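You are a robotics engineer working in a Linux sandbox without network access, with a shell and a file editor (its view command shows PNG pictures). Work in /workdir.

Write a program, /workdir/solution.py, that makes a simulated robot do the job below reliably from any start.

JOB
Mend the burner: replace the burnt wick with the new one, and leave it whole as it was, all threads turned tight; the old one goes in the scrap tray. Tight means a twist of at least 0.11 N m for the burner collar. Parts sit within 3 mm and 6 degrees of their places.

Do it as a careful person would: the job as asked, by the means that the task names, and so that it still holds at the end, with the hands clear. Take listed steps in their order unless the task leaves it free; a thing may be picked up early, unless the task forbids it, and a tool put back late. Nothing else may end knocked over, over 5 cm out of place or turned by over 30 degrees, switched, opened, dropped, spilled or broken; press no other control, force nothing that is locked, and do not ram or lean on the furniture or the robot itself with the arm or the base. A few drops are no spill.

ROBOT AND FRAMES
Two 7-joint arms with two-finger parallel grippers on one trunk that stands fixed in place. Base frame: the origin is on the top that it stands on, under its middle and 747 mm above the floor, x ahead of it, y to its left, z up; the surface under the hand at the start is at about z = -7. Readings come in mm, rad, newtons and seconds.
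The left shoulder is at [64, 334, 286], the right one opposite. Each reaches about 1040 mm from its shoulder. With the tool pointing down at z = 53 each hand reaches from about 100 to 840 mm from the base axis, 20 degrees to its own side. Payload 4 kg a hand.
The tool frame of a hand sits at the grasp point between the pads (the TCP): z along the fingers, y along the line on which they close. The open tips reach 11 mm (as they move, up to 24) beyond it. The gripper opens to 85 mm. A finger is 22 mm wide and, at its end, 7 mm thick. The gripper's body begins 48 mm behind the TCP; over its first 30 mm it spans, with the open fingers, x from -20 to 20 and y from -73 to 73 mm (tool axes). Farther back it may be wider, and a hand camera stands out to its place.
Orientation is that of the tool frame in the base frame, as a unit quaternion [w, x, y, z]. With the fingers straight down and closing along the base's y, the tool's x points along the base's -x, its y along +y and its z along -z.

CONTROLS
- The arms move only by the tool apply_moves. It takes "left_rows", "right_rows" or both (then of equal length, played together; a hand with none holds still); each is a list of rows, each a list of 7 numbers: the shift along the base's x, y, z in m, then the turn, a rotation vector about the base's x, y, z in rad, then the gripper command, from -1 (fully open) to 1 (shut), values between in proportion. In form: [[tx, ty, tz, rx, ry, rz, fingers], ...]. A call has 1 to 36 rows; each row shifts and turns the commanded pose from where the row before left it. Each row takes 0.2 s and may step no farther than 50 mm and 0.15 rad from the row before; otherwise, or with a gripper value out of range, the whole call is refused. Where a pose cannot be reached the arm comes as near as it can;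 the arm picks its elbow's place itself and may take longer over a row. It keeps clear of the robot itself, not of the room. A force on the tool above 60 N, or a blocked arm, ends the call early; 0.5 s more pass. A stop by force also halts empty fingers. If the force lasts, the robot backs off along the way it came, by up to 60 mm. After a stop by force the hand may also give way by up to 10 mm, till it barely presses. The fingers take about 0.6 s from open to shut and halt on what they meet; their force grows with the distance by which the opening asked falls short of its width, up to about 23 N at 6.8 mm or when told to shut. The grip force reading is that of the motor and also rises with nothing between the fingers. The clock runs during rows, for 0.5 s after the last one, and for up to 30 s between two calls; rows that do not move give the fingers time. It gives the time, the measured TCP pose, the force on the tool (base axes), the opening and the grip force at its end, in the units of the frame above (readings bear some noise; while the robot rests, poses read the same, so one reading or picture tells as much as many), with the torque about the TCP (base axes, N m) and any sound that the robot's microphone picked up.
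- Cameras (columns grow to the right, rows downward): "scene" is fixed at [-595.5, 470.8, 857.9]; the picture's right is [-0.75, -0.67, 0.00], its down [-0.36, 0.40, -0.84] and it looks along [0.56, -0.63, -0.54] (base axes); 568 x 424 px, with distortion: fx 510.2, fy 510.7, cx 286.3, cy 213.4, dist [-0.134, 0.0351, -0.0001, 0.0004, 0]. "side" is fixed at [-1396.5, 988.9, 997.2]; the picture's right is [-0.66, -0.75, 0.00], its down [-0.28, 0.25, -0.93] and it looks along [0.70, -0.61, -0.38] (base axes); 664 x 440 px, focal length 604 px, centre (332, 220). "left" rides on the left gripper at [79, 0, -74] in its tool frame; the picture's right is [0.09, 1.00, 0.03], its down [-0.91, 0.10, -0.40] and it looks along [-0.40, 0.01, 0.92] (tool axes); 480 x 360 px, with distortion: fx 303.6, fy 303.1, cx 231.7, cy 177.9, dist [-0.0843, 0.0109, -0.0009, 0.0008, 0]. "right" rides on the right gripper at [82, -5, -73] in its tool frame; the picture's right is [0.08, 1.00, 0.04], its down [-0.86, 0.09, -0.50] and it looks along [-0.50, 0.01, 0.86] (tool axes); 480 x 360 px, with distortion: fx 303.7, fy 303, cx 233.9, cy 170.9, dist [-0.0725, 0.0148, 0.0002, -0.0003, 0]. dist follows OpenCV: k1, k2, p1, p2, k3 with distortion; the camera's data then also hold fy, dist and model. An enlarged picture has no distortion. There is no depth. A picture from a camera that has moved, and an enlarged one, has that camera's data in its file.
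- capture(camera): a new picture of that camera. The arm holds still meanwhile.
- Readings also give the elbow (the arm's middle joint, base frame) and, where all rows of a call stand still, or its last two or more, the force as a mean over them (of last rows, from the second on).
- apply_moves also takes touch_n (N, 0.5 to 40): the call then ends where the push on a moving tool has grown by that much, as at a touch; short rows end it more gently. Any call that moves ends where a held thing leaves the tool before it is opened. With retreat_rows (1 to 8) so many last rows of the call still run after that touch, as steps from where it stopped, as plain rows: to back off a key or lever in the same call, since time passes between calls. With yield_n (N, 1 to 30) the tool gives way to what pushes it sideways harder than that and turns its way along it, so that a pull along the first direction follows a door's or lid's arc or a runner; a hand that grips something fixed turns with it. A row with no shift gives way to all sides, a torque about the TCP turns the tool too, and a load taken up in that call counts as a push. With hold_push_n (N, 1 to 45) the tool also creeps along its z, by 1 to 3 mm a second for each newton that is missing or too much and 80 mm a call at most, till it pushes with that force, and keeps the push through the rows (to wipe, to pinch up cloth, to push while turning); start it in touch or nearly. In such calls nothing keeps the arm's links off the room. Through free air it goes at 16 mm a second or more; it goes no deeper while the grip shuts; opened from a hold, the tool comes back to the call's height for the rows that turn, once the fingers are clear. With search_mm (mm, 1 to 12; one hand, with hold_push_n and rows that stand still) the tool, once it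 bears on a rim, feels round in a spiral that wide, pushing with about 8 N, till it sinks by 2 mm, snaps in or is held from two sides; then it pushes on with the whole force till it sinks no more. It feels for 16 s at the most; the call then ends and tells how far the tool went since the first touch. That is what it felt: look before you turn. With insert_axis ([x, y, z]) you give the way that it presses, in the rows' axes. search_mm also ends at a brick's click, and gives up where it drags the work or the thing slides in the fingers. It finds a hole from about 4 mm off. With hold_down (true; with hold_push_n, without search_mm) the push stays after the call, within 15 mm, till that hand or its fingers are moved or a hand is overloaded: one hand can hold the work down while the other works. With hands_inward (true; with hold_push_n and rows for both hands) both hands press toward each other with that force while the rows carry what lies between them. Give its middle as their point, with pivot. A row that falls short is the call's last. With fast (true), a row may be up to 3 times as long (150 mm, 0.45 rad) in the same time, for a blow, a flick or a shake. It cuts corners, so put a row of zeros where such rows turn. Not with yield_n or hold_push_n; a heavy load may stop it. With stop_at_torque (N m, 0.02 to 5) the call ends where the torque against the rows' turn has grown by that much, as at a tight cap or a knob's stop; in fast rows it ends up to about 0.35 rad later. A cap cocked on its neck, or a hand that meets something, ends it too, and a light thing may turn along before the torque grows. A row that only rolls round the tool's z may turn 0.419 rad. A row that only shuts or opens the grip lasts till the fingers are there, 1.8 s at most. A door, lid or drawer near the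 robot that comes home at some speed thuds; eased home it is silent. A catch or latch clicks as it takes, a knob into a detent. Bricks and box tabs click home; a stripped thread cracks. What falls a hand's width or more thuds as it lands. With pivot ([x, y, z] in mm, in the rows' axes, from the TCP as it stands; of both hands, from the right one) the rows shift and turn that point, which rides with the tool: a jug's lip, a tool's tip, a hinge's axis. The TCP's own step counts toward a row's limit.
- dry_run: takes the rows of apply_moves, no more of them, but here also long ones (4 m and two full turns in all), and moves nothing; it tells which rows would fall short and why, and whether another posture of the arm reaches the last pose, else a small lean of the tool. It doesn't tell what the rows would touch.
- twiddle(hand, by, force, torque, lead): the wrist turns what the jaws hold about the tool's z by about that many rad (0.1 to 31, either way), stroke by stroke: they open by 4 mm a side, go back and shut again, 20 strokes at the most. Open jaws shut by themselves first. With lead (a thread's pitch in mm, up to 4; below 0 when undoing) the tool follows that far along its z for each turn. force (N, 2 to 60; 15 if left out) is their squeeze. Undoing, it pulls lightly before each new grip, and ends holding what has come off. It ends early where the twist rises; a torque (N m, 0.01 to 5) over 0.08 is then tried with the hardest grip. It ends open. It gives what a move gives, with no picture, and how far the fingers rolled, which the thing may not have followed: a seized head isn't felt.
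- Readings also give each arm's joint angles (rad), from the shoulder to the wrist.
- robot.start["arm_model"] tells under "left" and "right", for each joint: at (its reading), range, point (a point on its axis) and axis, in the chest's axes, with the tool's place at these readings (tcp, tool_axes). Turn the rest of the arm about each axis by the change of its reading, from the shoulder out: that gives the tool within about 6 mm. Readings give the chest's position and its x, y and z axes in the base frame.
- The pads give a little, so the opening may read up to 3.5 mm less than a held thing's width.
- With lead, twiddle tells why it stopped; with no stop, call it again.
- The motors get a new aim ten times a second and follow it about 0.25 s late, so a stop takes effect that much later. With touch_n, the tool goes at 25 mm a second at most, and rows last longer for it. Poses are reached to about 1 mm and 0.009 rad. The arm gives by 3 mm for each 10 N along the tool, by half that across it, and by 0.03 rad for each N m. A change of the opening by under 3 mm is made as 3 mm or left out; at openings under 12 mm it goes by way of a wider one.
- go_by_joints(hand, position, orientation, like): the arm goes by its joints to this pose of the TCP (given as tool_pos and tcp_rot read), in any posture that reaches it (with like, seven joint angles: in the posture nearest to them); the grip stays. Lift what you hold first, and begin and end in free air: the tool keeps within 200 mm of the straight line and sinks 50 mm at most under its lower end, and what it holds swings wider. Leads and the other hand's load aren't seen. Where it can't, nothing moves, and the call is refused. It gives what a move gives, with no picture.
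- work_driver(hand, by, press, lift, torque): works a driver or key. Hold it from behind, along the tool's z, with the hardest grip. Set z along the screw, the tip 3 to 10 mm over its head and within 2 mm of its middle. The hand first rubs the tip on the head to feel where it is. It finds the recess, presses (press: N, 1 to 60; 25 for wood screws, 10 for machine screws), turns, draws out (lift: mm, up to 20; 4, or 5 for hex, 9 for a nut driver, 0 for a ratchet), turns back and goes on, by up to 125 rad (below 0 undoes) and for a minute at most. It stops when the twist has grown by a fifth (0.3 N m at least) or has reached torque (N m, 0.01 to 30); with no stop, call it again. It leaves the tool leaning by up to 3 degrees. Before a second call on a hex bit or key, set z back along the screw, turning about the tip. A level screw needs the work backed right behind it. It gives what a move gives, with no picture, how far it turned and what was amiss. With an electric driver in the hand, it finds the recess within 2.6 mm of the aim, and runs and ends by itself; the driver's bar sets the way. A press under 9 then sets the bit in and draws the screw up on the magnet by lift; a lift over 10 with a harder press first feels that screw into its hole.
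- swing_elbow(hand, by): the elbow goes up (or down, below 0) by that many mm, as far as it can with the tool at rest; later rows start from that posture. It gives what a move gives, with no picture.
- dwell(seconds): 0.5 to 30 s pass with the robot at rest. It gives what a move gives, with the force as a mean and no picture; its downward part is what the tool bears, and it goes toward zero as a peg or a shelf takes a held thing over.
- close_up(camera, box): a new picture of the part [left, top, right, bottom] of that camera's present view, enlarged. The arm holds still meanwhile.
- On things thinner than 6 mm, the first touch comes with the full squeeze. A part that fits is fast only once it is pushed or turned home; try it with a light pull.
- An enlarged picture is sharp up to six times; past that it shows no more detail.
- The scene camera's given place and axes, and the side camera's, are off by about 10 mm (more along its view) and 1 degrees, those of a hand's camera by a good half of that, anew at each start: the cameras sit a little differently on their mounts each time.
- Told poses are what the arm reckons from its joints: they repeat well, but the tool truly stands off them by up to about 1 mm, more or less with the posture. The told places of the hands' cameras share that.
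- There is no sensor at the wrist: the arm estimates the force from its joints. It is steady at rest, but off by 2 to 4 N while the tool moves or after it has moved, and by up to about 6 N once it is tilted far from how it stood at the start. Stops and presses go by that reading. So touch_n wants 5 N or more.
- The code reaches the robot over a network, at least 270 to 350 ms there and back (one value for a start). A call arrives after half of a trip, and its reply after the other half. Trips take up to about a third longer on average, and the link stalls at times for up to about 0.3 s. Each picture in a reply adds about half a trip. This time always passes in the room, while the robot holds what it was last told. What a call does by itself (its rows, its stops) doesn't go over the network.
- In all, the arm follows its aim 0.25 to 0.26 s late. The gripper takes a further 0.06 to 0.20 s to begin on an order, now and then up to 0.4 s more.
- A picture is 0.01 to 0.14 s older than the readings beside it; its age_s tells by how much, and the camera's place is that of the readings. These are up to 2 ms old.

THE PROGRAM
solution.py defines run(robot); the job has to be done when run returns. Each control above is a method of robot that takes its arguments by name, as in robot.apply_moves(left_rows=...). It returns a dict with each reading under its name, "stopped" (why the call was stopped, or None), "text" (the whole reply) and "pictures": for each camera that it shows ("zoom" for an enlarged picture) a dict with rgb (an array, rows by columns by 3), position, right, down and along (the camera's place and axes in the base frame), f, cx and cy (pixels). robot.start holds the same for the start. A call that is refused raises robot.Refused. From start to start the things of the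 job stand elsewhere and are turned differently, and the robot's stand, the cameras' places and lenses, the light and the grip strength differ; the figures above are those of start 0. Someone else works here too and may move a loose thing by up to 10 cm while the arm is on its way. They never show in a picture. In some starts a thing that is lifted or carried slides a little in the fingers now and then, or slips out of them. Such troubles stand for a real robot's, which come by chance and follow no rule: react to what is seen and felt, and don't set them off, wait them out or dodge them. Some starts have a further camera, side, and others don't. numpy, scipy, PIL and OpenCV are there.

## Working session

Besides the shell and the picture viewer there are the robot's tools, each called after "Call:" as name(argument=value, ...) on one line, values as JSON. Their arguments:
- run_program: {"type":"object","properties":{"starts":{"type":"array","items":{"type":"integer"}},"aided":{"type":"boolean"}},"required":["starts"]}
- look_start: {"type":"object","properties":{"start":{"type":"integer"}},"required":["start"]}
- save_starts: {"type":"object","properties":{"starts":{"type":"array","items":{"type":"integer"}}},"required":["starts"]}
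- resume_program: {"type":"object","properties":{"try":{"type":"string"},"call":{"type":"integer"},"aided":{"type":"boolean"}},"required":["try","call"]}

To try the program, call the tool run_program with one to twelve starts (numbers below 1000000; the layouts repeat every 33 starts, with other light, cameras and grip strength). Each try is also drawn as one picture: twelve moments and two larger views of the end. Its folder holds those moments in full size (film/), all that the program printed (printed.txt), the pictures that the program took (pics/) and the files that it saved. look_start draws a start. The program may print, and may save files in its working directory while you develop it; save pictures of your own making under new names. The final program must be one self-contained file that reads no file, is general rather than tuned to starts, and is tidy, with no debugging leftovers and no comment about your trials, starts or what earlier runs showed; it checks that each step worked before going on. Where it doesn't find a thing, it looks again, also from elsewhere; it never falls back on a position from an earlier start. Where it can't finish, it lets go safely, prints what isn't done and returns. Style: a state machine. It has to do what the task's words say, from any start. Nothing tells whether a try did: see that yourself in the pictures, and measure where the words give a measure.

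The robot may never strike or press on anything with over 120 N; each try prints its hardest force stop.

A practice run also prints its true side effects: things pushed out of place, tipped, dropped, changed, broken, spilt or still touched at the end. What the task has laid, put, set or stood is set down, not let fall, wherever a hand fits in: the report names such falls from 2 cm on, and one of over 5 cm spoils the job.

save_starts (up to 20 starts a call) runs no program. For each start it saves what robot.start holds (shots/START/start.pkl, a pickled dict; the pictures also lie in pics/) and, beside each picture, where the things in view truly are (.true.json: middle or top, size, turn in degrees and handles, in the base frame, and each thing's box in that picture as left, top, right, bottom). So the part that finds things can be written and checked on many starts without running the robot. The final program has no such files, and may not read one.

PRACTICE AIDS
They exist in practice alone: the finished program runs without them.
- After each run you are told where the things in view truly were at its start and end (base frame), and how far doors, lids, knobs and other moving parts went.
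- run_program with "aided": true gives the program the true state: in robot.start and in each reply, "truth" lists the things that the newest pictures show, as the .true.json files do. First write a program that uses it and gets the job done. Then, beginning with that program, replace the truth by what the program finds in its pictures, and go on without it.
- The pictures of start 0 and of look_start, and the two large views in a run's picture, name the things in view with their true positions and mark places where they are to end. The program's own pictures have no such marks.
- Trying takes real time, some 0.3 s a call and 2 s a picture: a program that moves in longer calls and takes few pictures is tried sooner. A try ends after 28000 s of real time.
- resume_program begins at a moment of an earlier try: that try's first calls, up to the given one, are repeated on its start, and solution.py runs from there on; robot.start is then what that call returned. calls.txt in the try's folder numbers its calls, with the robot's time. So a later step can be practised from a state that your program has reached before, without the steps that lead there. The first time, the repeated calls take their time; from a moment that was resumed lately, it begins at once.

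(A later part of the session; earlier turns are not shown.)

```bash
cd /workdir && cat dev/src/g_bench.py
```

```text
# ---------------------------------------------------------------- finding things on the bench

WHOLE = ("jar", "old wick", "collar", "guard", "cap")
STATIONS = [(290, y) for y in (100, -130, -360, -590)]
MORE_STATIONS = [(250, 330), (0, 150), (0, -150), (20, -560), (200, -800), (500, -750), (520, -450), (500, -150),
                 (500, 200), (150, -200), (250, -450), (150, 560), (-220, -200), (-220, 200)]
# The TCP's distance from the burner and its shift to the side, the tool's pitch and its azimuth.
VIEWS_ALL_ROUND = [(190, 0, 0, -2.1), (190, 0, 0, 0), (190, 0, 0, 2.1), (95, 0, 0, 2.1), (95, 0, 0, 0), (95, 0, 0, -2.1),
                   (140, 70, 0, -1), (140, -70, 0, -1), (140, 0, 0.4, 1), (140, 0, -0.4, 1.8)]


class Tray(collections.namedtuple("Tray", "middle azimuth length width level")):
    """The scrap tray. In a picture, what is redder than its level is tray, and not table."""

    def depth(self, points):
        """How far inside the rim the points lie."""
        local = np.abs((points - self.middle) @ rot_z(self.azimuth))
        return np.minimum(self.length / 2 - local[..., 0], self.width / 2 - local[..., 1])

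    def spheres(self):
        corners = np.array([[1, 1, -1], [1, -1, -1], [-1, -1, -1], [-1, 1, -1]]) * [self.length / 2, self.width / 2, 4]
        corners = self.middle + corners @ rot_z(self.azimuth).T
        return np.vstack([beads(corners[k - 1], corners[k], 5, 16) for k in range(4)])


def trays_in(view, height):
    """The red rectangles of a tray's size in the view, taking their rim to be at this height."""
    red = view.tint("red", 1)
    for level in (0.55, 0.45, 0.65):
        mask = cv2.morphologyEx(np.uint8(red > level), cv2.MORPH_OPEN, np.ones((2, 2)))
        for contour in cv2.findContours(mask, cv2.RETR_EXTERNAL, cv2.CHAIN_APPROX_SIMPLE)[0]:
            rim = view.at_height(contour[:, 0], height)
            middle, sides, angle = cv2.minAreaRect(np.float32(rim[:, :2]))
            (short, long), middle = sorted(sides), np.r_[middle, height]
            area = cv2.contourArea(cv2.convexHull(np.float32(rim[:, :2])))
            if 85 < short < 145 and 110 < long < 200 and area > 0.85 * short * long:
                table = np.median(view.sample(red, rim + 15 * unit(rim - middle)))
                yield Tray(middle, np.radians(angle + 90 * (sides[0] < sides[1])), long, short, table + 0.22)


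def bare_places(view, grid, known):
    """The places of a 4 mm grid where the view shows bare table. Those that are known do lie on the table."""
    seen = view.sees(grid)
    known = known & seen
    if known.sum() < 200:
        return np.zeros((0, 3))
    colour = np.log(cv2.GaussianBlur(view.rgb + np.float32(5), (0, 0), 1.5))
    edges = view.sample(norm(np.hypot(*np.gradient(colour, axis=(0, 1)))), grid)
    odd = view.sample(colour, grid) - np.median(view.sample(colour, grid[known]), axis=0)
    bare = seen & (edges < 0.022 + np.median(edges[known])) & (norm(odd - 0.85 * odd.mean(2, keepdims=True)) < 0.16)
    patches, _ = ndimage.label(ndimage.distance_transform_edt(np.pad(bare, 1))[1:-1, 1:-1] > 9)
    return grid[(patches > 0) & np.isin(patches, patches[known])]


def lettering(view, jar):
    """For each degree round the jar, how much of the two lines of its label the view shows centred there."""
    ring = np.array([heading(angle) for angle in np.radians(np.arange(360))])
    wall = jar.origin + jar.scale * (29.7 * ring + np.arange(12, 41)[:, None, None] * UP)
    grey = cv2.remap(np.log(view.rgb[..., 1] + np.float32(5)), np.float32(view.project(wall)), None, cv2.INTER_LINEAR)
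    strokes = np.abs(ndimage.gaussian_filter(grey, (1, 1.2), (0, 2), mode=("nearest", "wrap")))
    strokes = ndimage.uniform_filter1d(strokes, 9, mode="wrap")
    text = np.minimum(strokes[6:12].mean(0), strokes[17:23].mean(0)) - 1.5 * strokes[[0, 1, -2, -1]].mean(0)
    seen = ramp((unit((view.pos - wall[0]) * [1, 1, 0]) * ring).sum(1), 0.25, 0.55) * view.sees(wall[[6, 22]]).all(0)
    return ndimage.uniform_filter1d(seen * (2 * ramp(text, 0, 0.008) - 1), 70, mode="wrap")


def looks_burnt(view, wick):
    """A burnt wick is brown with a black tip; a new one is white all over."""
    rod, tip = (np.log(np.median(view.sample(view.rgb, wick.place(heights[:, None] * UP)), axis=0) + 5.0)
                for heights in (np.arange(20, 55), np.arange(94, 98)))
    return rod[0] - rod[2] + 0.3 * (rod[0] - tip[0]) > 0.58


class Bench:
    """What is known of the things on the table, and the ways to find them.

    The burner, with whatever parts are on it, is the thing named "jar". A part off it goes by its own name.
    """

    def __init__(self, robot):
        self.room = Room()
        self.arms = [Arm(robot, name, self.room) for name in ("left", "right")]
        self.feet = [np.zeros(3)] + [arm.chain.foot for arm in self.arms]
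        self.top = Area(np.array([[*foot, 55] for foot in self.feet]))
        self.scale = 0.96
        self.things = {}
        self.tray = None
        self.label = 0.0
        self.bare = np.zeros((0, 3))

    @property
    def arm(self):
        """The arm at work; the other one stands parked."""
        return self.arms[0]

    @property
    def burner(self):
        return self.things["jar"]

    def use(self, arm):
        if arm is not self.arm:
            self.arm.park()
            self.arms.reverse()

    def note(self, solid):
        name, points = solid.parts[0], self.room.points
        self.things[name], self.room.solids[name] = solid, solid.spheres()
        self.room.set_points(points[room_between(dots(points), solid.spheres()) > (16 if self.arm.calibrated else 40)])

    def note_tray(self, tray):
        self.tray, self.room.solids["tray"], points = tray, tray.spheres(), self.room.points
        self.room.set_points(points[(tray.depth(points) < -15) | (points[:, 2] > tray.middle[2] + 45)])

    def forget(self, name):
        self.things.pop(name, None)
        self.room.solids.pop(name, None)

    def floor(self, point):
        return self.room.table + (3.5 if self.tray and self.tray.depth(point) > 0 else 0)

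    def resting(self, parts, point, azimuth=0.0, lying=False, lean=0.0):
        """The parts as they stand, lie or lean on the table or in the tray, with their middle over the point."""
        tilt = lying * (np.pi / 2 - 0.134 * (TUBES[parts[0]] is WICK) + lean)
        solid = Solid(parts, point, self.scale, rot_z(azimuth) @ rot_y(-tilt))
        solid = solid.moved(point - solid.middle)
        return solid.moved((self.floor(solid.at(solid.foot if lean < 0 else 75)) - solid.lowest) * UP)

    def settled(self, solid):
        """The solid as it would come to rest about there. A wick that lies across the tray's rim leans on it."""
        if solid.upright:
            return self.resting(solid.parts, solid.middle)
        heights, lean = np.arange(16, 95), 0.0
        while True:
            rest = self.resting(solid.parts, solid.middle, azimuth_of(-solid.axis), True, lean)
            axis = rest.place(heights[:, None] * UP)
            over = np.flatnonzero(np.diff(self.tray.depth(axis) > 2)) if self.tray and rest.tubes == WICK else []
            if not len(over) or axis[over[0], 2] > self.tray.middle[2] + 3 or abs(lean) > 0.7:
                return rest
            lean += 0.02 if heights[over[0]] < 70 else -0.02

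    def ways_to_rest(self, parts, point):
        count = {"jar": 0, "cap": 24, "guard": 15, "collar": 15}.get(parts[0], 45)
        lying = [self.resting(parts, point, 2 * np.pi * k / count, lying=True) for k in range(count)]
        return lying + [self.resting(parts, point)] * (TUBES[parts[0]] is not WICK)

    # ---- looking from above

    def scan(self, point, distances, azimuths=AZIMUTHS[::2]):
        """Take three pictures side by side from above the point, and learn from them what stands there."""
        options = list(itertools.product(distances, azimuths, (0, 0.2, -0.2, 0.45, -0.45)))
        costs = [abs(distance - distances[0]) / 60 + 6 * abs(lean) for distance, _, lean in options]
        for arm in self.arms:
            poses = [(d / 15, *arm.viewing(point, d, azimuth, arm.plumb + lean)) for d, azimuth, lean in options]
            routes = [[(pos + step * way, tool) for way in (LEVEL[0], 0, LEVEL[1])] for step, pos, tool in poses]
            choice = arm.choose(routes, costs, arm.shape())
            if choice or len(arm.load):
                break
        if not choice:
            raise OutOfReach("there is no way to look at [%.0f, %.0f]" % tuple(point[:2]))
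        route, distance, views = routes[choice[0]], options[choice[0]][0], []
        self.use(arm)
        arm.travel(choice[1], route[0])
        for pose in route:
            arm.move(*pose)
            views.append(arm.look())
        self.take_in(views[1], stereo_points(views[1], views[::2]), point, distance)
        if arm.calibrated:
            self.note_tray(self.tray)
            self.note_bare_table(views[1], point)
        return views[1]

    def take_in(self, view, points, centre, distance):
        room, exact = self.room, self.arm.calibrated
        points = points[(points[:, 2] > -40) & (points[:, 2] < 340)]
        points = points[np.unique(np.round(points / 5), axis=0, return_index=True)[1]]
        room.indoors.widen(dots(points - 30 * unit(points - centre)))
        points = points[points[:, 2] > room.table + (8 + 0.02 * distance if exact else 40)]
        points = points[room_between(dots(points), np.vstack([MAST, *room.solids.values()])) > (16 if exact else 25)]
        outdated = (norm(room.points - centre) < 0.4 * distance) & view.sees(room.points) & exact
        room.set_points(np.vstack([room.points[~outdated], points]))
        seen = view.sees(room.cells + UP * np.minimum(room.unseen, distance / 3)[..., None])
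        seen |= apart(room.cells, centre) < 0.25 * distance
        room.unseen[seen] = np.minimum(room.unseen[seen], 0 if exact else 45)

    def note_bare_table(self, view, centre):
        line = np.arange(-300, 301, 4.0)
        grid = np.r_[centre[:2] // 4 * 4, self.room.table] + np.stack(np.meshgrid(line, line, [0.0]), -1)[:, :, 0]
        known = (self.top.depth(grid) > 0) | (cKDTree(self.bare).query(grid, distance_upper_bound=3)[0] < 3)
        for foot in self.feet:
            known &= apart(grid, foot) > 90
        found = bare_places(view, grid, known & (self.tray.depth(grid) < -10))
        self.bare = np.unique(np.vstack([self.bare, found]), axis=0)

    # ---- telling a thing in a picture

    def sight(self, view, shapes, radius):
        """The best placings of the shapes in the view, each with a rating from 0 to 1."""
        others = [thing for name, thing in self.things.items()
                  if name != shapes[0].parts[0] and apart(thing.middle, shapes[0].middle) < radius + 120]
        wide, points, found = radius > 50, self.room.points, []
        screen = points[wide & (points[:, 2] > max(shape.at(shape.top)[2] for shape in shapes) + 45)]
        for shape in search(view, shapes, radius, 8 if wide else 5, screen=screen):
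            turns = [] if shape.upright else [0.2 * UP] + [0.1 * np.cross(shape.axis, UP)] * shape.leans
            free = freedom(10 * LEVEL, turns, 0 if self.arm.calibrated else 0.06)
            solid, support = fit(shape, [view], free, others=others, in_view=0.8)
            if all(apart(solid.middle, other.middle) > 15 or abs(solid.lowest - other.lowest) > 8 for other in others):
                faults, weights = colour_faults(view, solid, others)
                colour = np.exp(-faults @ weights) if wide else 1 - (faults.mean() + faults.max()) / 8
                found.append((support * colour, solid))
        return sorted(found, key=lambda entry: -entry[0])

    def examine(self, guess, radius, other_guesses=()):
        """Look closely, from where the hand is, for a thing within the radius of a guess. Gives it and the view."""
        view, found = self.arm.look_closely(guess, 3 + radius / 2 + radius * bool(other_guesses)), [(0, None)]
        turns = [0] if guess.upright else [end + turn for end in (0, np.pi) for turn in np.linspace(-0.2, 0.2, 5)]
        sizes = [guess.scale] if self.arm.calibrated else np.arange(0.8, 1.2, 0.04)
        for one in (guess, *other_guesses):
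            shapes = [one.moved(0, rot_z(turn), growth=size / one.scale) for size in sizes for turn in turns]
            found += self.sight(view, shapes, radius)
        rating, solid = max(found, key=lambda entry: entry[0])
        trace("examine", view, solid or guess, rating)
        return solid if rating > (0.27 if "jar" in guess.parts else 0.37) else None, view

    def gaps_in_red(self, view, name):
        """Guesses at a wick that lies in the tray or leans on its rim, from the gap that it leaves in the red."""
        line, tray = np.arange(-110, 111, 1.5), self.tray
        grid = tray.middle + np.stack(np.meshgrid(line, line, [-8.0]), -1).reshape(-1, 3)
        grid = grid[(tray.depth(grid) > 3) & (view.sample(view.tint("red", 1), grid) < tray.level)]
        for other in self.things.values():
            if other.parts[0] != name:
                grid = grid[view.sees(grid, [other]) & (room_between(dots(grid), other.spheres()) > 10)]
        grid = grid[cKDTree(grid).query_ball_point(grid, 5, return_length=True) > 10]
        if len(grid) < 15:
            return []
        centre = np.median(grid, axis=0)
        way = np.linalg.svd(grid - centre, full_matrices=False)[2][0]
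        return [self.resting([name], centre + shift * way, azimuth_of(end * way), lying=True)
                for shift in (0, -25, 25) for end in (-1, 1)]

    def guesses(self, view, parts, centre, radius):
        """For each thing in a wide view that might be these parts, a list of guesses at how they rest."""
        if TUBES[parts[0]] is WICK and self.arm.calibrated:
            yield self.gaps_in_red(view, parts[0])
        for rating, guess in self.sight(view, self.ways_to_rest(parts, centre), radius)[:4]:
            yield [guess] * int(rating > 0.04)
        if parts[0] in self.things and apart(self.things[parts[0]].middle, centre) < 1:
            yield [self.things[parts[0]].made_of(*parts)]

    def spot(self, view, parts, centre, radius):
        """Search a wide view for a thing; what looks like it is then examined. Gives the thing or None."""
        has_twin = TUBES[parts[0]] is WICK and {"old wick", "new wick"} <= set(self.things)
        for guesses in filter(None, self.guesses(view, parts, centre, radius)):
            first, *rest = map(self.settled, guesses)
            solid, close_view = self.examine(first, 25, rest)
            if solid and (not has_twin or looks_burnt(close_view, solid) == (parts[0] == "old wick")):
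                return self.settled(solid)
        return None

    def follow(self, name, radius=10):
        """Make sure, from where the hand is, that a thing is still about where it was, and note just where."""
        solid, view = self.examine(self.things[name], radius)
        if solid is None:
            raise Setback("the %s is not where it was" % name)
        self.note(solid)
        return view

    def on_burner(self, name, views):
        """The part as it sits or hangs on the burner in these views, or None if it is not there."""
        rest, seated = [self.burner.without(name)], self.burner.made_of(name)
        leans = [np.eye(3)] + [rot(lean * heading(a)) for lean in (0.12, 0.26, 0.42) for a in AZIMUTHS[::3]]
        shapes = [seated.moved(height * UP, lean) for height in (0, 4, 9, 16, 24, 34) for lean in leans]
        free = freedom(2 * np.eye(3), 0.04 * LEVEL)
        solid, support = fit(seated, views, free, (1.2, 0.8, 0.6), rest)
        for shape in [seated.moved(3 * UP)] + [s for view in views for s in search(view, shapes, 12, 6, others=rest)]:
            rival = fit(shape, views, free, others=rest)
            if rival[1] > support + 0.08:
                solid, support = rival
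        trace("on", views[-1], solid, support, solid.middle - seated.middle, angle_between(solid.axis, UP), seated)
        return solid if support > 0.5 else None

    def find_label(self, least):
        """Note the azimuth of the jar's label, which tells how the jar is turned. False if too little of it is seen."""
        arm, options = self.arm, list(itertools.product(AZIMUTHS, (230, 300, 370), (-0.2, -0.45)))
        routes = [[arm.viewing(self.burner.at(35) + 20 * heading(a), far, a, pitch)] for a, far, pitch in options]
        for wish in self.label + np.array([0, -1, 1, -2, 2]) * 0.4 * np.pi:
            try:
                arm.begin(routes, [5 * abs(wrap(a - wish)) + far / 70 - pitch for a, far, pitch in options])
            except OutOfReach:
                continue
            score = lettering(self.follow("jar"), self.burner)
            trace("label", score)
            if score.max() > 0.3:
                self.label = np.radians(score.argmax())
            if score.max() > least:
                return True
        return False

    # ---- searching

    def views_round(self, centre):
        """Views from above, first of this place and then of ever farther ones."""
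        stations = sorted((np.r_[station, 0] for station in STATIONS + MORE_STATIONS), key=lambda s: apart(s, centre))
        places = [(centre, 330), (centre, 480)] + [(centre + 130 * heading(a), 400) for a in AZIMUTHS[::6]]
        for place, distance in places + [(station, 500) for station in stations]:
            place = np.r_[place[:2], self.room.table]
            try:
                yield place, self.scan(place, (distance, distance + 70, distance + 140, distance - 50))
            except OutOfReach:
                continue

    def locate(self, name, *other_makes):
        """Find a thing again, wherever it has got to. It may by now be made of other parts."""
        old = self.things[name]
        for place, view in self.views_round(old.middle):
            for parts in (old.parts, *other_makes):
                solid = self.spot(view, parts, place, norm(view.pos - place))
                if solid and apart(solid.middle, place) > 60:
                    next(self.views_round(solid.middle), None)
                    solid = self.examine(solid, 25)[0]
                if solid:
                    self.note(solid)
                    return
        raise Setback("the %s is nowhere to be seen" % name)

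    def locate_tray(self):
        for place, view in self.views_round(self.tray.middle):
            for tray in trays_in(view, self.room.table + 25):
                self.note_tray(tray)
                if apart(self.tray.middle, place) > 60:
                    next(self.views_round(self.tray.middle), None)
                return
        raise Setback("the scrap tray is nowhere to be seen")

    def survey(self):
        """Look the bench over till the burner, the new wick and the tray are known."""
        for station in STATIONS + MORE_STATIONS:
            missing = [parts for parts in (WHOLE, ("new wick",)) if parts[0] not in self.things]
            if station not in STATIONS and not missing and self.tray:
                break
            place = np.r_[station, self.room.table]
            try:
                view = self.scan(place, (600, 540, 480), AZIMUTHS[6::12] if station in STATIONS else AZIMUTHS[::2])
            except OutOfReach:
                continue
            for parts in missing:
                if solid := self.spot(view, parts, place, 650):
                    self.note(solid)
            self.tray = self.tray or next(trays_in(view, self.room.table + 25), None)
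        else:
            raise Setback("the burner, the new wick and the tray were not all found")
        self.top.widen(np.array([[*self.burner.origin, 40], [*self.things["new wick"].middle, 20], [*self.tray.middle, 55]]))

    def calibrate(self):
        """Learn how this arm's camera sits, and the burner's true place and size, from views all round it."""
        arm, views, solids, pitches = self.arm, [], [], []
        first = not self.arms[1].calibrated
        towards = azimuth_of(self.burner.origin - arm.chain.foot)
        for height, aside, tilt, wish in VIEWS_ALL_ROUND:
            usual = np.median(pitches) if tilt and pitches else 0
            leans = [pitch for pitch in (0, 0.4, -0.4, 0.8, -0.8) if abs(pitch - usual) >= 0.8 * abs(tilt)]
            options, routes, costs = list(itertools.product(AZIMUTHS, (0, 50, 110), leans)), [], []
            for azimuth, farther, pitch in options:
                tool = tool_down(azimuth, pitch)
                routes.append([(self.burner.at(55) + tool @ [0, aside, -height - farther], tool)])
                costs.append(3 * abs(wrap(azimuth - towards - wish)) + farther / 25 + 6 * abs(pitch - usual - tilt))
            try:
                _, _, pitch = options[arm.begin(routes, costs)]
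            except OutOfReach:
                continue
            solid, view = self.examine(self.burner, 42)
            if solid:
                views.append(view)
                solids.append(solid)
                pitches.append(pitch)
                if first:
                    self.note(self.resting(self.burner.parts, np.mean([s.middle for s in solids], axis=0)))
            elif not views:
                break
        if len(views) < 7 or np.ptp(pitches) < 0.3:
            raise Setback("the burner was not seen well enough to measure it")
        mount, burner, error = calibrate(views, solids, self.burner, 20 if first else 1.5)
        trace("calibrate", mount, burner, error)
        if error > 0.7:
            raise Setback("the views of the burner disagree")
        arm.mount, arm.calibrated = mount, True
        if first:
            self.room.table, self.scale = burner.origin[2], burner.scale
            self.note(burner)

    def look_about(self):
        """Look at what is still unseen near the things of the job, so that the hands may pass there."""
        room, places = self.room, [self.tray.middle] + [thing.middle for thing in self.things.values()]
        distance = np.min([apart(room.cells, place) for place in places], axis=0)
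        wanted = distance < 290
        while (wanted := wanted & (room.unseen > 100)).sum() > 3:
            nearest = room.cells[wanted][distance[wanted].argmin()]
            patch = wanted & (apart(room.cells, nearest) < 160)
            wanted &= ~patch
            try:
                self.scan(room.cells[patch].mean(0), (560, 500, 620))
            except OutOfReach:
                continue

    def look_for_room(self):
        self.scan(self.burner.origin, (480, 420, 540))

    def free_spots(self, arms, radius):
        """Bare places near the burner that these arms reach, with room for a part. The best come first, with costs."""
        places = self.bare[(self.tray.depth(self.bare) < 0) & (self.room.unseen_height(self.bare) == 0)]
        taken = [MAST, *(solid for name, solid in self.room.solids.items() if name != self.arm.name)]
        taken += [beads(thing.at(0), thing.at(170), 15, 8) for name, thing in self.things.items()
                  if not thing.upright and name != "old wick"]
        taken = np.vstack(taken)
        room = room_between(dots(places) * [1, 1, 0, 1], taken[taken[:, 2] < 330] * [1, 1, 0, 1])
        for lowest, more in ((0, 15), (80, -30)):
            points = self.room.points[self.room.points[:, 2] > lowest]
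            room = np.minimum(room, cKDTree(points[:, :2]).query(places[:, :2])[0] + more)
        costs = np.abs(apart(places, self.burner.origin) - 100) / 60 + 6 * ramp(room - radius, 40, 5)
        costs += 1.5 * ramp(self.top.depth(places), 20, -130)
        for arm in arms:
            costs += 6 * ramp(np.abs(apart(places, arm.chain.foot) - 470), 170, 240)
        spots = []
        for k in np.argsort(costs):
            if len(spots) == 14 or costs[k] > 6:
                break
            if all(apart(places[k], place) > 25 for place, _ in spots):
                spots.append((places[k], costs[k]))
        return spots
```

```bash
cd /workdir && cat dev/src/h_hands.py
```

```text
# ---------------------------------------------------------------- handling the parts

# How far down a part the finger tips may go, how wide it is there, the tool's pitches against its axis (best first),
# by how much the open fingers are wider than the part, and how the tool may be rolled and skewed if the part lies.
Grip = collections.namedtuple("Grip", "height width pitches play slants", defaults=[20.0, ((0, 0),)])
SLEEVE = Grip(74.0, 12.5, (-0.72, -0.6, -0.85, -0.48, -1.0))
GRIPS = {"jar": Grip(20.0, 59.2, (1.05, 1.2, 0.9)), "old wick": SLEEVE, "new wick": SLEEVE,
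         "collar": Grip(66.0, 33.0, (0,)), "guard": Grip(76.0, 50.0, (0,)), "cap": Grip(106.0, 13.3, (0,))}
ACROSS = tuple(side * pitch for pitch in (1.45, 1.57, 1.3, 1.7, 1.15, 1.83, 1.96, 2.1) for side in (-1, 1))
SLANTS = tuple(itertools.product((0, -0.15, 0.15, -0.3, 0.3), (0, -0.3, 0.3, -0.6, 0.6)))
NUDGES = [np.zeros(3)] + [1.2 * heading(a) for a in AZIMUTHS[::4]] + [2.4 * heading(a) for a in AZIMUTHS[1::2]]


def hover(pos, tool):
    """The pose from which the hand comes to a grasp, and to which it draws back."""
    return pos - 45 * tool[:, 2] + 8 * UP, tool


class Hands(Bench):
    """Taking, carrying, fitting and screwing. What the hand holds is kept as a solid in the tool frame."""

    def __init__(self, robot):
        super().__init__(robot)
        self.held = None
        self.handled, self.grip = None, None
        self.turned = 0.0

    def holder(self, name):
        """The name of the thing that this part belongs to at present."""
        return "jar" if name in self.burner.parts else name

    def part(self, name):
        return self.things[name] if name in self.things else self.burner.made_of(name)

    @property
    def width(self):
        return self.grip.width * self.scale

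    def open_shape(self, grip):
        return np.vstack([HAND, finger_beads(grip.width * self.scale + grip.play)])

    def rise_for(self, solid):
        """How far a part has to rise to pass over the burner."""
        return max(self.burner.at(70 if solid.tubes == WICK else 98)[2] + 14 - solid.lowest, 5)

    # ---- taking

    @staticmethod
    def skewed(solid, grip, skew):
        """The solid as it lies once the closing fingers have turned it their way."""
        return solid.moved(0, rot_z(skew), solid.at(grip.height + 11))

    def overhang(self, grip, tool):
        """How far the open finger tips' lowest corner lies under their middle."""
        return np.abs(tool[2, :2]) @ [11, (grip.width * self.scale + grip.play) / 2 + 7]

    def grasp(self, solid, grip, azimuth=0.0, pitch=0.0, skew=0.0):
        """The tool's pose for a grasp; azimuth and pitch are meant in the solid's own frame."""
        solid = self.skewed(solid, grip, skew)
        tool, depth = solid.frame @ tool_down(azimuth, pitch), 5 if solid.upright else 9
        sine, cosine = abs(np.sin(pitch)), np.cos(pitch)
        higher = 11 * sine if cosine > 0 else (11 - depth * cosine) / sine
        tip = solid.at(grip.height) + solid.frame @ (higher * UP + np.sign(pitch) * depth * heading(azimuth))
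        tip[2] = max(tip[2], self.floor(tip) + 1.5 + self.overhang(grip, tool))
        return tip - tip_reach(grip.width * self.scale) * tool[:, 2], tool

    def grasps(self, solid, grip, onward):
        """The angles, routes and costs of the ways to grasp a solid and then shift it onward."""
        if solid.upright:
            options = itertools.product(AZIMUTHS, grip.pitches, [0])
        else:
            options = [(np.pi * (pitch > 0) + roll, pitch, skew) for pitch in grip.pitches for roll, skew in grip.slants]
        ways = []
        for azimuth, pitch, skew in options:
            pos, tool = self.grasp(solid, grip, azimuth, pitch, skew)
            if (solid.at(grip.height + 11) - pos) @ tool[:, 2] < 24 - 15 * abs(tool[2, 1]):
                route = [hover(pos, tool), (pos, tool)] + [(pos + shift, tool) for shift in onward]
                cost = 2.5 * grip.pitches.index(pitch) / len(grip.pitches) + 3 * abs(skew) + 8 * abs(tool[2, 1])
                ways.append(((azimuth, pitch, skew), route, cost))
        return tuple(zip(*ways))

    def seize(self, name, grip, onward):
        """Close the fingers on a part, in a posture from which the arm can make the onward shifts."""
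        self.handled, self.grip = name, grip
        arm, width, over_jar = self.arm, self.width, apart(self.part(name).middle, self.burner.origin) < 25
        options, routes, costs = self.grasps(self.part(name), grip, onward)
        arm.grip(width + grip.play)
        azimuth, pitch, skew = options[arm.begin(routes, costs, ignore=[name, "jar"] if over_jar else [name])]
        self.follow(self.holder(name))
        solid = self.part(name)
        pos, tool = self.grasp(solid, grip, azimuth, pitch, skew)
        arm.move(*hover(pos, tool))
        tip = pos + tip_reach(arm.gap) * tool[:, 2]
        spare = np.inf if solid.upright else tip[2] - self.overhang(grip, tool) - self.floor(tip)
        if arm.move(pos + 8 * UP, step=4, touch_n=7) or spare >= 10 and arm.move(pos, step=2, touch_n=7):
            raise Setback("the fingers met something on their way to the %s" % name)
        if spare < 10:
            if not arm.move(pos - 18 * UP, step=1, touch_n=5):
                raise Setback("the table was not felt beside the %s" % name)
            trace("felt", arm.pos - pos, arm.force)
            arm.shift(spare * UP)
        arm.grip(width - 9 if width > 22 else 0)
        trace("grip", name, arm.gap - width)
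        if abs(arm.gap - width) > 3.5:
            raise Setback("the fingers did not get the %s" % name)
        solid = self.skewed(solid, grip, skew)
        self.hold(solid.moved(0, rot(solid.axis * (azimuth - np.pi * (pitch > 0)))))
        if self.holder(name) != name:
            self.note(self.burner.without(name))
        self.forget(name)

    def take(self, name, grip):
        """Pick a part up. If it is on the burner, make sure that the jar does not come along."""
        arm, fitted, rise = self.arm, self.holder(name) != name, self.rise_for(self.part(name))
        self.seize(name, grip, [rise * UP])
        start = arm.aim
        if fitted:
            arm.move(start + 7 * UP, step=2)
            if self.jar_is_lifted(7):
                arm.move(start - 3 * UP, step=1, touch_n=5)
                self.leave_on_burner()
                raise Stuck("the %s does not come off the jar" % name)
        arm.move(start + rise * UP, step=4)
        self.check_held()

    def jar_is_lifted(self, height):
        view = self.arm.look_closely(self.burner, 8)
        standing, lifted = (fit(self.burner.moved(up * UP), [view], freedom(0.2 * LEVEL), (1.5, 1, 0.7),
                                [self.in_hand()])[1] for up in (0, height))
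        trace("lifted?", "%.2f %.2f" % (standing, lifted))
        return lifted > standing + 0.05

    # ---- carrying

    def hold(self, solid):
        arm = self.arm
        self.held = Solid(solid.parts, (solid.origin - arm.pos) @ arm.tool, solid.scale, arm.tool.T @ solid.frame)
        arm.load = self.held.spheres()

    def in_hand(self):
        arm, held = self.arm, self.held
        return Solid(held.parts, arm.pos + arm.tool @ held.origin, held.scale, arm.tool @ held.frame)

    def check_held(self):
        """See how the part sits in the fingers; it may have slid or turned between them."""
        arm, guess = self.arm, self.in_hand()
        view = arm.look_closely(guess, 8)
        x, y, z = arm.tool.T
        shapes = [guess.moved(0, rot(turn * y), arm.pos + 16 * z) for turn in np.linspace(-0.4, 0.4, 11)]
        free = freedom([2 * x, 0.5 * y, 2 * z], [0.04 * y])
        solid, support = fit(guess, [view], free)
        for shape in search(view, shapes, 14, 4, np.array([x, z])):
            rival = fit(shape, [view], free)
            if rival[1] > support + 0.05:
                solid, support = rival
        trace("held", view, solid, support, (solid.middle - guess.middle) @ arm.tool, rotvec(solid.frame @ guess.frame.T) @ y, guess)
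        if support < (0.32 if guess.tubes == WICK else 0.45):
            raise Setback("the %s does not sit in the fingers as it should" % guess.parts[0])
        self.hold(solid)

    def pose_for(self, goal):
        """The tool's pose that brings the held part to the goal."""
        tool = goal.frame @ self.held.frame.T
        return goal.origin - tool @ self.held.origin, tool

    def carry(self, goals, costs, rise, ignore=()):
        """Bring the held part so high over the best of the goals, and give that goal."""
        arm, poses = self.arm, [self.pose_for(goal) for goal in goals]
        routes = [[(pos + rise * UP, tool), (pos + 4 * UP, tool), hover(pos, tool)] for pos, tool in poses]
        costs = [cost + 0.5 * norm(rotvec(tool @ arm.tool.T)) for cost, (_, tool) in zip(costs, poses)]
        goal = goals[arm.begin(routes, costs, self.open_shape(self.grip), ignore)]
        self.check_held()
        pos, tool = self.pose_for(goal)
        arm.move(pos + rise * UP, tool)
        return goal

    # ---- putting down

    def lose_hold(self):
        self.note(self.in_hand())
        self.held, self.arm.load = None, np.zeros((0, 4))

    def draw_back(self):
        arm = self.arm
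        arm.grip(self.width + self.grip.play)
        arm.shift(4 * UP)
        arm.move(hover(arm.aim, arm.aim_tool)[0], step=12)

    def leave_on_burner(self):
        self.lose_hold()
        self.forget(self.handled)
        self.note(self.burner.made_of(*self.burner.parts, self.handled))
        self.draw_back()

    def set_down(self, goal):
        """Lower the held part till it bears on what is under the goal, let go of it and see that it stays."""
        arm, pos = self.arm, self.pose_for(goal)[0]
        near = np.r_[pos[:2], min(pos[2] + 10, arm.aim[2])]
        if arm.move(near, step=4, touch_n=7):
            arm.shift(3 * UP)
        if not arm.touch_down(pos, 14):
            raise Setback("nothing was felt under the %s" % self.handled)
        trace("down", goal.parts, arm.pos - pos, arm.force)
        if arm.pos[2] > pos[2] + 14:
            raise Setback("something lies where the %s was to go" % self.handled)
        self.lose_hold()
        self.note(goal)
        self.draw_back()
        return self.follow(self.handled)

    def set_aside(self, arms=None):
        """Put the held part on a free spot of the table that these arms reach. A wick is laid, the rest is stood."""
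        lying = self.held.tubes == WICK
        options = list(itertools.product(self.free_spots(arms or [self.arm], 40 if lying else 25), AZIMUTHS[::2]))
        if not options:
            raise Setback("there is no free spot for the %s" % self.handled)
        goals = [self.resting([self.handled], place, azimuth, lying) for (place, _), azimuth in options]
        self.set_down(self.carry(goals, [cost for (_, cost), _ in options], self.rise_for(goals[0])))

    def fit_on(self):
        """Put the held part in its place on the burner. Where it stops short, feel round for the way in."""
        arm, name, thread = self.arm, self.handled, 3.5 * (self.handled == "collar")
        goals = [Solid([name], self.burner.origin, self.scale, rot_z(azimuth)) for azimuth in AZIMUTHS]
        goal = self.carry(goals, np.zeros(len(goals)), self.rise_for(goals[0]), ignore=["jar"])
        self.check_burner_stayed()
        pos = self.pose_for(goal)[0]
        for nudge in NUDGES:
            arm.move(np.r_[(pos + nudge)[:2], arm.aim[2]])
            arm.touch_down(pos + nudge + thread * UP, 5 + thread)
            trace("fit", name, nudge, arm.pos - pos, arm.force)
            if arm.pos[2] < pos[2] + thread + 3.5:
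                self.leave_on_burner()
                return
            arm.shift(4 * UP)
            self.check_held()
            pos = self.pose_for(goal)[0]
        raise Setback("the %s would not go into its place" % name)

    def check_burner_stayed(self):
        view = self.arm.look_closely(self.burner, 8)
        seen, support = fit(self.burner, [view], freedom(3 * LEVEL), others=[self.in_hand()], in_view=0.1)
        trace("examine", view, seen, support)
        if support < 0.33 or apart(seen.middle, self.burner.middle) > 4:
            raise Setback("the burner is not where it was")

    def look_at_seat(self, name):
        return self.arm.look_closely(self.burner.made_of(name).moved(8 * UP), 14)

    def look_for_on_burner(self, name, *earlier_views):
        """See from above the burner whether the part is on it. It belongs to it only if it sits in its place."""
        rest = self.burner.without(name)
        solid = self.on_burner(name, [*earlier_views, self.look_at_seat(name)])
        off = solid and solid.middle - rest.made_of(name).middle
        if solid and norm(off[:2]) < 6 and -2.5 < off[2] < (6 if name == "collar" else 2.5) and solid.axis[2] > 0.997:
            self.forget(name)
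            self.note(rest.made_of(*rest.parts, name))
        else:
            self.note(rest)
            self.note(solid or self.things.get(name, rest.made_of(name)))
        return solid

    # ---- the collar's thread

    def plan_strokes(self, arm, burner, way):
        """The longest stroke on the collar that the arm has good room for, its first posture and pose; or None."""
        pos, plans = self.grasp(burner, GRIPS["collar"])[0], []
        for length in (4.7, 3.6, 2.4, 1.6, 1.0):
            routes = [[hover(pos, tool_down(a))] + [(pos, tool_down(a + way * length * k / 2)) for k in range(3)]
                      + [hover(pos, tool_down(a + way * length))] for a in AZIMUTHS]
            choice = arm.choose(routes, np.zeros(len(routes)), self.open_shape(GRIPS["collar"]), ["jar"])
            if choice:
                plans.append((choice[2] + 4 / length, length, choice[1], routes[choice[0]][0]))
        return min(plans, key=lambda plan: plan[0], default=None)

    def strokes(self, angle):
        """Split a turn into strokes. For each, grip the collar anew by its sides and give the stroke's angle."""
        arm, self.handled, self.grip = self.arm, "collar", GRIPS["collar"]
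        plan = self.plan_strokes(arm, self.burner, np.sign(angle))
        if plan is None:
            raise OutOfReach("the %s arm has no room to turn the collar" % arm.name)
        arm.grip(self.width + self.grip.play)
        arm.travel(*plan[2:])
        count = int(abs(angle) / plan[1]) + 1
        for stroke in range(count):
            if stroke:
                self.draw_back()
                arm.roll(-angle / count)
            self.follow("jar")
            pos = self.grasp(self.burner, self.grip)[0]
            arm.move(np.r_[pos[:2], arm.aim[2]])
            if arm.move(pos, step=4, touch_n=7):
                raise Setback("the fingers met something on their way to the collar")
            arm.grip(0)
            if abs(arm.gap - self.width) > 3.5:
                raise Setback("the fingers did not get the collar")
            yield angle / count
            trace("stroke", arm)
        self.draw_back()

    def spin_collar(self, angle):
        """Turn the collar by its sides, pressing the jar on the table so that it stays."""
        arm, start = self.arm, 0.4 * (angle > 0)
        for stroke in self.strokes(angle):
            if start:
                arm.roll(start, wait=3, hold_push_n=12)
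            arm.roll(stroke - start, wait=3, hold_push_n=6 if angle > 0 else 8)
            arm.roll(0, wait=4, hold_push_n=1)
            arm.aim, start = np.r_[arm.aim[:2], arm.pos[2]], 0

    def press_collar(self, force, angle):
        """Press the finger tips on the collar's top and turn; that gives more twist than a grip on its sides."""
        arm, gap, self.handled, self.grip = self.arm, 12.5 * self.scale + 4, "collar", GRIPS["collar"]
        top = self.burner.at(75) + tip_reach(gap) * UP
        arm.grip(gap + 12)
        arm.begin([[hover(top, tool_down(a)), (top, tool_down(a)), (top, tool_down(a + angle)),
                    hover(top, tool_down(a + angle))] for a in AZIMUTHS], np.zeros(len(AZIMUTHS)), ignore=["jar"])
        self.follow("jar")
        top = self.burner.at(75) + tip_reach(gap) * UP
        arm.move(top + 8 * UP, step=8)
        arm.grip(gap)
        if not arm.move(top - 8 * UP, step=0.6, touch_n=5):
            raise Setback("the collar was not felt")
        trace("top", arm.pos[2] - top[2], arm.force)
        arm.roll(angle, wait=8, step=0.1, hold_push_n=force)
        trace("stroke", arm)
        arm.opening += 6
        arm.shift(15 * UP, step=2)
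        arm.aim = np.r_[arm.aim[:2], arm.pos[2]]
        self.draw_back()

    def turn_burner(self, angle, place):
        """Lift the burner a little by its tight collar, turn it and stand it on the place."""
        arm = self.arm
        for stroke in self.strokes(angle):
            shift = (place - self.burner.origin) * [1, 1, 0]
            arm.shift(5 * UP, step=2)
            arm.roll(stroke)
            arm.shift(shift, step=3, touch_n=7)
            arm.shift(-12 * UP, step=1, touch_n=6)
            self.note(self.burner.moved(shift))
            self.label, self.turned = self.label + stroke, self.turned + stroke
        self.follow("jar")
```

```bash
cd /workdir && cat dev/src/i_job.py
```

```text
# ---------------------------------------------------------------- the job

class Job(Hands):
    """The state machine. Each state is a method that does its step, checks it and gives the next state."""

    TRIES = 7
    THREAD = 17.9

    def __init__(self, robot):
        super().__init__(robot)
        self.visits = collections.Counter()
        self.fitter = self.arm
        self.place, self.drawn = np.zeros(3), np.zeros(3)
        self.first_azimuth = None

    def run(self):
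        state, visits, trouble = self.make_room, self.visits, None
        while state:
            if visits[state] == self.TRIES:
                self.give_up(state, trouble or "it had to be done over too often")
                return
            for arm in self.arms:
                arm.whim = np.clip(visits[state] - 1, 0, 3)
            visits[state] += 1
            try:
                if trouble:
                    self.recover(cramped=isinstance(trouble, OutOfReach) and visits[state] > 2)
                trace("state", self, state.__name__)
                state, trouble = state(), None
            except (Setback, self.arm.robot.Refused) as setback:
                trace("SETBACK", state.__name__, str(setback)[:90])
                trouble = setback
        print("The burner is mended and the burnt wick lies in the scrap tray.")

    # ---- states

    def make_room(self):
        for arm in self.arms:
            arm.grip(85)
            with contextlib.suppress(OutOfReach):
                arm.move(np.r_[arm.aim[:2], max(arm.aim[2], 390)])
        self.arms[1].park()
        return self.look_round

    def look_round(self):
        self.survey()
        return self.measure

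    def measure(self):
        self.work_with(min(self.arms, key=lambda arm: abs(apart(arm.chain.foot, self.burner.origin) - 470)))
        self.place = self.burner.origin
        self.locate_tray()
        self.locate("new wick")
        self.look_about()
        self.look_for_room()
        return self.choose_arm

    def choose_arm(self):
        self.get_at_burner(5.5)
        self.work_with(self.arm_for_tray())
        return self.lay_new_wick_ready

    def lay_new_wick_ready(self):
        self.work_with(self.fitter)
        if not self.plan_grasp(self.fitter, "new wick", SLEEVE):
            self.bring_within_reach("new wick", self.fitter, SLEEVE)
        return self.take_cap_off

    def take_cap_off(self):
        self.remove("cap")
        return self.take_guard_off

    def take_guard_off(self):
        self.remove("guard")
        return self.see_how_jar_stands

    def see_how_jar_stands(self):
        self.work_with(self.fitter)
        self.first_azimuth = self.jar_azimuth()
        return self.unscrew_collar

    def unscrew_collar(self):
        self.work_with(self.fitter)
        self.spin_collar(self.THREAD)
        return self.take_collar_off

    def take_collar_off(self):
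        try:
            self.remove("collar")
        except Stuck:
            if self.collar_is_down():
                self.press_collar(28, 1.5)
            self.spin_collar(9)
            raise
        return self.scrap_old_wick

    def scrap_old_wick(self):
        """A wick that has fallen into the tray is laid down anew, if the hand can get at it."""
        if self.visits[self.scrap_old_wick] < 4 or not self.is_scrapped():
            self.scrap()
        return self.put_new_wick_in

    def put_new_wick_in(self):
        self.install("new wick")
        return self.put_collar_on

    def put_collar_on(self):
        self.install("collar")
        return self.run_collar_down

    def run_collar_down(self):
        if "collar" not in self.burner.parts:
            return self.put_collar_on
        self.work_with(self.fitter)
        for angle in (-self.THREAD, -4.5, -7):
            self.spin_collar(angle)
            if self.collar_is_down():
                return self.tighten_collar
        self.spin_collar(self.THREAD)
        self.remove("collar")
        return self.put_collar_on

    def tighten_collar(self):
        """Under this push the table holds the jar against twice the twist asked, so the collar is tight once the jar
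        turns along."""
        self.work_with(self.fitter)
        azimuths = [self.jar_azimuth()]
        for force in (23, 23, 23, 23, 26, 29, 29):
            if apart(self.burner.origin, self.place) > 15:
                self.turn_burner(0, self.place)
            self.press_collar(force, -1.5)
            azimuths = [azimuth for azimuth in (*azimuths, self.jar_azimuth()) if azimuth is not None]
            if azimuths and wrap(azimuths[0] - azimuths[-1]) > 0.3:
                break
        else:
            print("The collar is turned down hard, but the jar was not seen to turn with it.")
        return self.turn_burner_back

    def turn_burner_back(self):
        self.work_with(self.fitter)
        self.turn_burner(0 if self.first_azimuth is None else wrap(self.first_azimuth - self.label), self.place)
        return self.put_guard_on

    def put_guard_on(self):
        self.install("guard")
        return self.put_cap_on

    def put_cap_on(self):
        self.install("cap")
        return self.put_burner_back

    def put_burner_back(self):
        if norm(self.drawn) > 5:
            self.slide_burner(-self.drawn)
        return self.check_work

    def check_work(self):
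        self.locate_tray()
        self.locate("old wick")
        if not self.is_scrapped():
            self.scrap()
        self.locate("jar")
        self.find_again("guard")
        self.find_again("cap")
        return self.clear_hands if self.is_mended() and norm(self.drawn) <= 5 else self.put_guard_on

    def clear_hands(self):
        self.arm.park()

    # ---- steps that states share

    def work_with(self, arm):
        self.use(arm)
        if not arm.calibrated:
            arm.grip(85)
            self.calibrate()

    def is_mended(self):
        return {"new wick", "collar", "guard", "cap"} <= set(self.burner.parts)

    def jar_azimuth(self):
        """How the jar is turned, not counting the turns given to the whole burner to bring its label into view."""
        if not self.find_label(0.75):
            self.turn_burner(-2.3, self.place)
            if not self.find_label(0.75) and not self.find_label(0.4):
                return None
        return self.label - self.turned

    def get_at_burner(self, limit):
        """Settle which arm works on the burner. If it costs both more than the limit, slide it to a roomier place."""
        plans = [(plan[0], arm) for arm in self.arms if (plan := self.plan_strokes(arm, self.burner, 1))]
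        trace("arms", [(round(cost, 1), arm.name) for cost, arm in plans])
        cost, self.fitter = min(plans + [(np.inf, self.fitter)], key=lambda plan: plan[0] - 1.5 * plan[1].calibrated)
        if cost > limit and (places := list(self.roomier_places(cost - 1))):
            _, self.fitter, shift = min(places, key=lambda place: place[0])
            self.slide_burner(shift)
        elif not plans:
            raise OutOfReach("neither arm can get at the burner")

    def roomier_places(self, limit):
        """Costs, arms and shifts of the burner, the shorter shifts first, till one gives ample room."""
        for distance, azimuth, arm in itertools.product((25, 40, 60, 85, 115), AZIMUTHS, self.arms):
            shift, beyond = distance * heading(azimuth), self.burner.origin + max(distance, 85) * heading(azimuth)
            if 280 < apart(self.burner.origin + shift, arm.chain.foot) < 690 and (apart(self.bare, beyond) < 6).any():
                plan = self.plan_strokes(arm, self.burner.moved(shift), 1)
                if plan and plan[0] < limit and self.plan_grasp(arm, "jar", GRIPS["jar"], [4 * UP, shift + 4 * UP]):
                    yield plan[0] + distance / 40, arm, shift
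                    if plan[0] < 1.7 + distance / 40:
                        return

    def slide_burner(self, shift):
        self.work_with(self.fitter)
        self.seize("jar", GRIPS["jar"], [4 * UP, shift + 4 * UP])
        goal = self.in_hand().moved(shift)
        self.arm.shift(4 * UP, step=2)
        start = self.arm.aim
        try:
            if self.arm.shift(shift, step=3, touch_n=8):
                raise Setback("the burner met something")
        finally:
            moved = (self.arm.aim - start) * [1, 1, 0]
            self.place, self.drawn = self.place + moved, self.drawn + moved
        self.set_down(goal)

    def collar_is_down(self):
        self.follow("jar")
        collar = self.look_for_on_burner("collar")
        if "collar" not in self.burner.parts:
            raise Setback("the collar does not sit on the jar's neck")
        return collar.origin[2] < self.room.table + 1

    def remove(self, name):
        if self.part(name).lowest > self.room.table + 20:
            self.work_with(self.fitter)
            self.take(name, GRIPS[name])
            self.set_aside()

    def fetch(self, name, arm=None):
        """Pick a part up so that it can be stood and laid. If it lies badly for that, move it first."""
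        arm, grip = arm or self.fitter, GRIPS[name]
        if not self.part(name).upright:
            grip = grip._replace(pitches=SLEEVE.pitches)
        self.work_with(arm)
        try:
            self.take(name, grip)
        except OutOfReach:
            if name not in self.things:
                raise
            self.come_clear()
            self.bring_within_reach(name, arm, grip)
            self.work_with(arm)
            self.take(name, grip)

    def plan_grasp(self, arm, name, grip, onward=(80 * UP,)):
        return arm.choose(*self.grasps(self.things[name], grip, onward)[1:], self.open_shape(grip), [name])

    def any_grip(self, name):
        """Put an arm to work that can at least move the part, and give the grip for it."""
        solid = self.things[name]
        grips = [GRIPS[name]._replace(pitches=(0, 0.35, -0.35, 0.7, -0.7) if solid.upright else ACROSS + SLEEVE.pitches)]
        if solid.tubes == WICK:
            grips += [Grip(32.0, 7.0, ACROSS), Grip(12.0, 7.0, ACROSS)]
        grips += [grip._replace(play=7.0) for grip in grips]
        if solid.tubes == WICK:
            grips.insert(1, Grip(79.0, 12.5, (*ACROSS[:2], *ACROSS[8:12], -0.85, -0.6), 20.0, SLANTS))
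        for arm in sorted(self.arms, key=lambda arm: max(abs(apart(arm.chain.foot, solid.middle) - 470), 230)):
            self.work_with(arm)
            self.locate(name)
            self.use(arm)
            plans = [(plan[2] + k, grip) for k, grip in enumerate(grips) if (plan := self.plan_grasp(arm, name, grip))]
            if plans:
                return min(plans)[1]
        raise OutOfReach("neither arm can get at the %s" % name)

    def bring_within_reach(self, name, arm, grip):
        first_grip = self.any_grip(name)
        lying, shape = not self.things[name].upright, self.open_shape(grip)
        goals, routes, costs = [], [], []
        for (place, cost), azimuth in itertools.product(self.free_spots({arm, self.arm}, 40), AZIMUTHS[::2]):
            goals.append(self.resting([name], place, azimuth, lying))
            routes.append(self.grasps(goals[-1], grip, [80 * UP])[1][0])
            costs.append(cost)
        good = []
        while len(good) < 8 and (choice := arm.choose(routes, costs, shape, [name])):
            good.append((goals.pop(choice[0]), choice[2]))
            del routes[choice[0]], costs[choice[0]]
        if not good:
            raise OutOfReach("there is no better place for the %s" % name)
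        self.take(name, first_grip)
        good = [(goal.moved(0, rot_z(turn)), cost) for goal, cost in good for turn in ([0] if lying else AZIMUTHS[::2])]
        self.set_down(self.carry(*zip(*good), 80))

    def ways_to_lie_in_tray(self):
        """Goals for the old wick, with costs. Its foot lies near the rim, which leaves room for the hand."""
        goals, tray = [], self.tray
        for azimuth in AZIMUTHS:
            places = tray.middle + np.arange(16)[:, None] * heading(azimuth)
            inside = tray.depth(places + 43 * self.scale * heading(azimuth)) > 12
            goals.append(self.resting(["old wick"], places[max(inside.sum() - 1, 0)], azimuth, lying=True))
        return goals, 1.5 * np.abs(np.sin(AZIMUTHS - tray.azimuth))

    def arm_for_tray(self):
        goals, costs = self.ways_to_lie_in_tray()
        routes = [self.grasps(goal, SLEEVE, [60 * UP])[1][0] for goal in goals]
        arms = sorted(self.arms, key=lambda arm: arm is not self.fitter)
        return next((arm for arm in arms if arm.choose(routes, costs, self.open_shape(SLEEVE), ["old wick"])), self.fitter)

    def is_scrapped(self):
        wick = self.part("old wick")
        return not wick.upright and self.tray.depth(np.array([wick.at(wick.foot), wick.at(wick.top)])).min() > 0

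    def scrap(self):
        arm = self.arm_for_tray()
        if self.part("old wick").upright and arm is not self.fitter:
            self.fetch("old wick")
            self.set_aside(self.arms)
        self.fetch("old wick", arm)
        self.lay_in_tray()

    def lay_in_tray(self):
        goal = self.carry(*self.ways_to_lie_in_tray(), 45)
        self.check_tray_under(goal, self.arm.look(), [self.in_hand()])
        view = self.set_down(goal)
        self.check_tray_under(self.things["old wick"], view, [self.things["old wick"]])

    def check_tray_under(self, wick, view, others):
        points = wick.place(np.array([[0, side, z] for side in (-22, -14, 14, 22) for z in range(12, 99, 5)]))
        points = points[view.sees(points, others)]
        red = (view.sample(view.tint("red", 1), points) > self.tray.level).sum() / max(len(points), 20)
        trace("red", red * 100, len(points))
        if red < 0.85:
            raise Setback("the tray is not under the old wick")

    def install(self, name):
        if name not in self.burner.parts:
            self.fetch(name)
            self.fit_on()
            self.follow("jar")
            self.look_for_on_burner(name)
            if name not in self.burner.parts:
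                raise Setback("the %s does not sit in its place" % name)

    # ---- setbacks

    def come_clear(self):
        """Lift the hand off the work, with the part if it still has one."""
        arm = self.arm
        if self.held and (self.handled == "jar" or abs(arm.gap - self.width) > 4):
            if self.handled == "jar":
                arm.shift(-6 * UP, step=1, touch_n=5)
            self.lose_hold()
        if self.held:
            arm.shift(self.rise_for(self.in_hand()) * UP, step=5)
        elif self.handled and arm.aim[2] < self.room.table + 150:
            self.draw_back()
        if not self.held:
            arm.grip(85)

    def recover(self, cramped):
        """Get the hand free, and find the things again that the failed step had to do with."""
        self.come_clear()
        if not self.tray or "jar" not in self.things:
            return
        name = self.handled if self.handled != "jar" else None
        rest, before = self.burner.without(name).parts, self.burner.origin
        self.locate("jar", *({rest, (*rest, name)} - {self.burner.parts} if name and not self.held else ()))
        if apart(self.burner.origin, before) > 15:
            self.place = self.burner.origin
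        if not any(arm.calibrated for arm in self.arms):
            return
        if name and not self.held:
            self.find_again(name)
        if name == "old wick":
            self.locate_tray()
        self.look_about()
        self.look_for_room()
        self.free_hand()
        if not self.is_mended():
            self.get_at_burner(2.8 if cramped else 5.5)

    def find_again(self, name):
        if apart(self.part(name).middle, self.burner.origin) < 45:
            first_side = self.go_over_burner(AZIMUTHS)
            view = self.look_at_seat(name)
            self.go_over_burner(first_side + AZIMUTHS[4:-3])
            if self.look_for_on_burner(name, view):
                return
        self.locate(name)

    def go_over_burner(self, azimuths):
        self.work_with(self.fitter)
        options = list(itertools.product(azimuths, (-0.3, 0, -0.6, 0.3, 0.6)))
        routes = [[(self.burner.at(90) - 90 * tool_down(*option)[:, 2], tool_down(*option))] for option in options]
        return options[self.arm.begin(routes, [5 * abs(pitch + 0.2) for _, pitch in options])][0]

    def free_hand(self):
        if self.held:
            self.set_aside()

    def let_go(self):
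        """Lower what the hand still holds, right where it is."""
        if self.held:
            self.arm.touch_down(self.arm.aim + (self.room.table - self.in_hand().lowest) * UP, 5)
            self.lose_hold()
            self.draw_back()

    def give_up(self, state, why):
        for step in (self.come_clear, self.free_hand, self.let_go, self.clear_hands):
            with contextlib.suppress(Setback, self.arm.robot.Refused):
                step()
        print("Not done: %s, and all that follows (%s)." % (state.__name__.replace("_", " "), why))


def run(robot):
    Job(robot).run()
```

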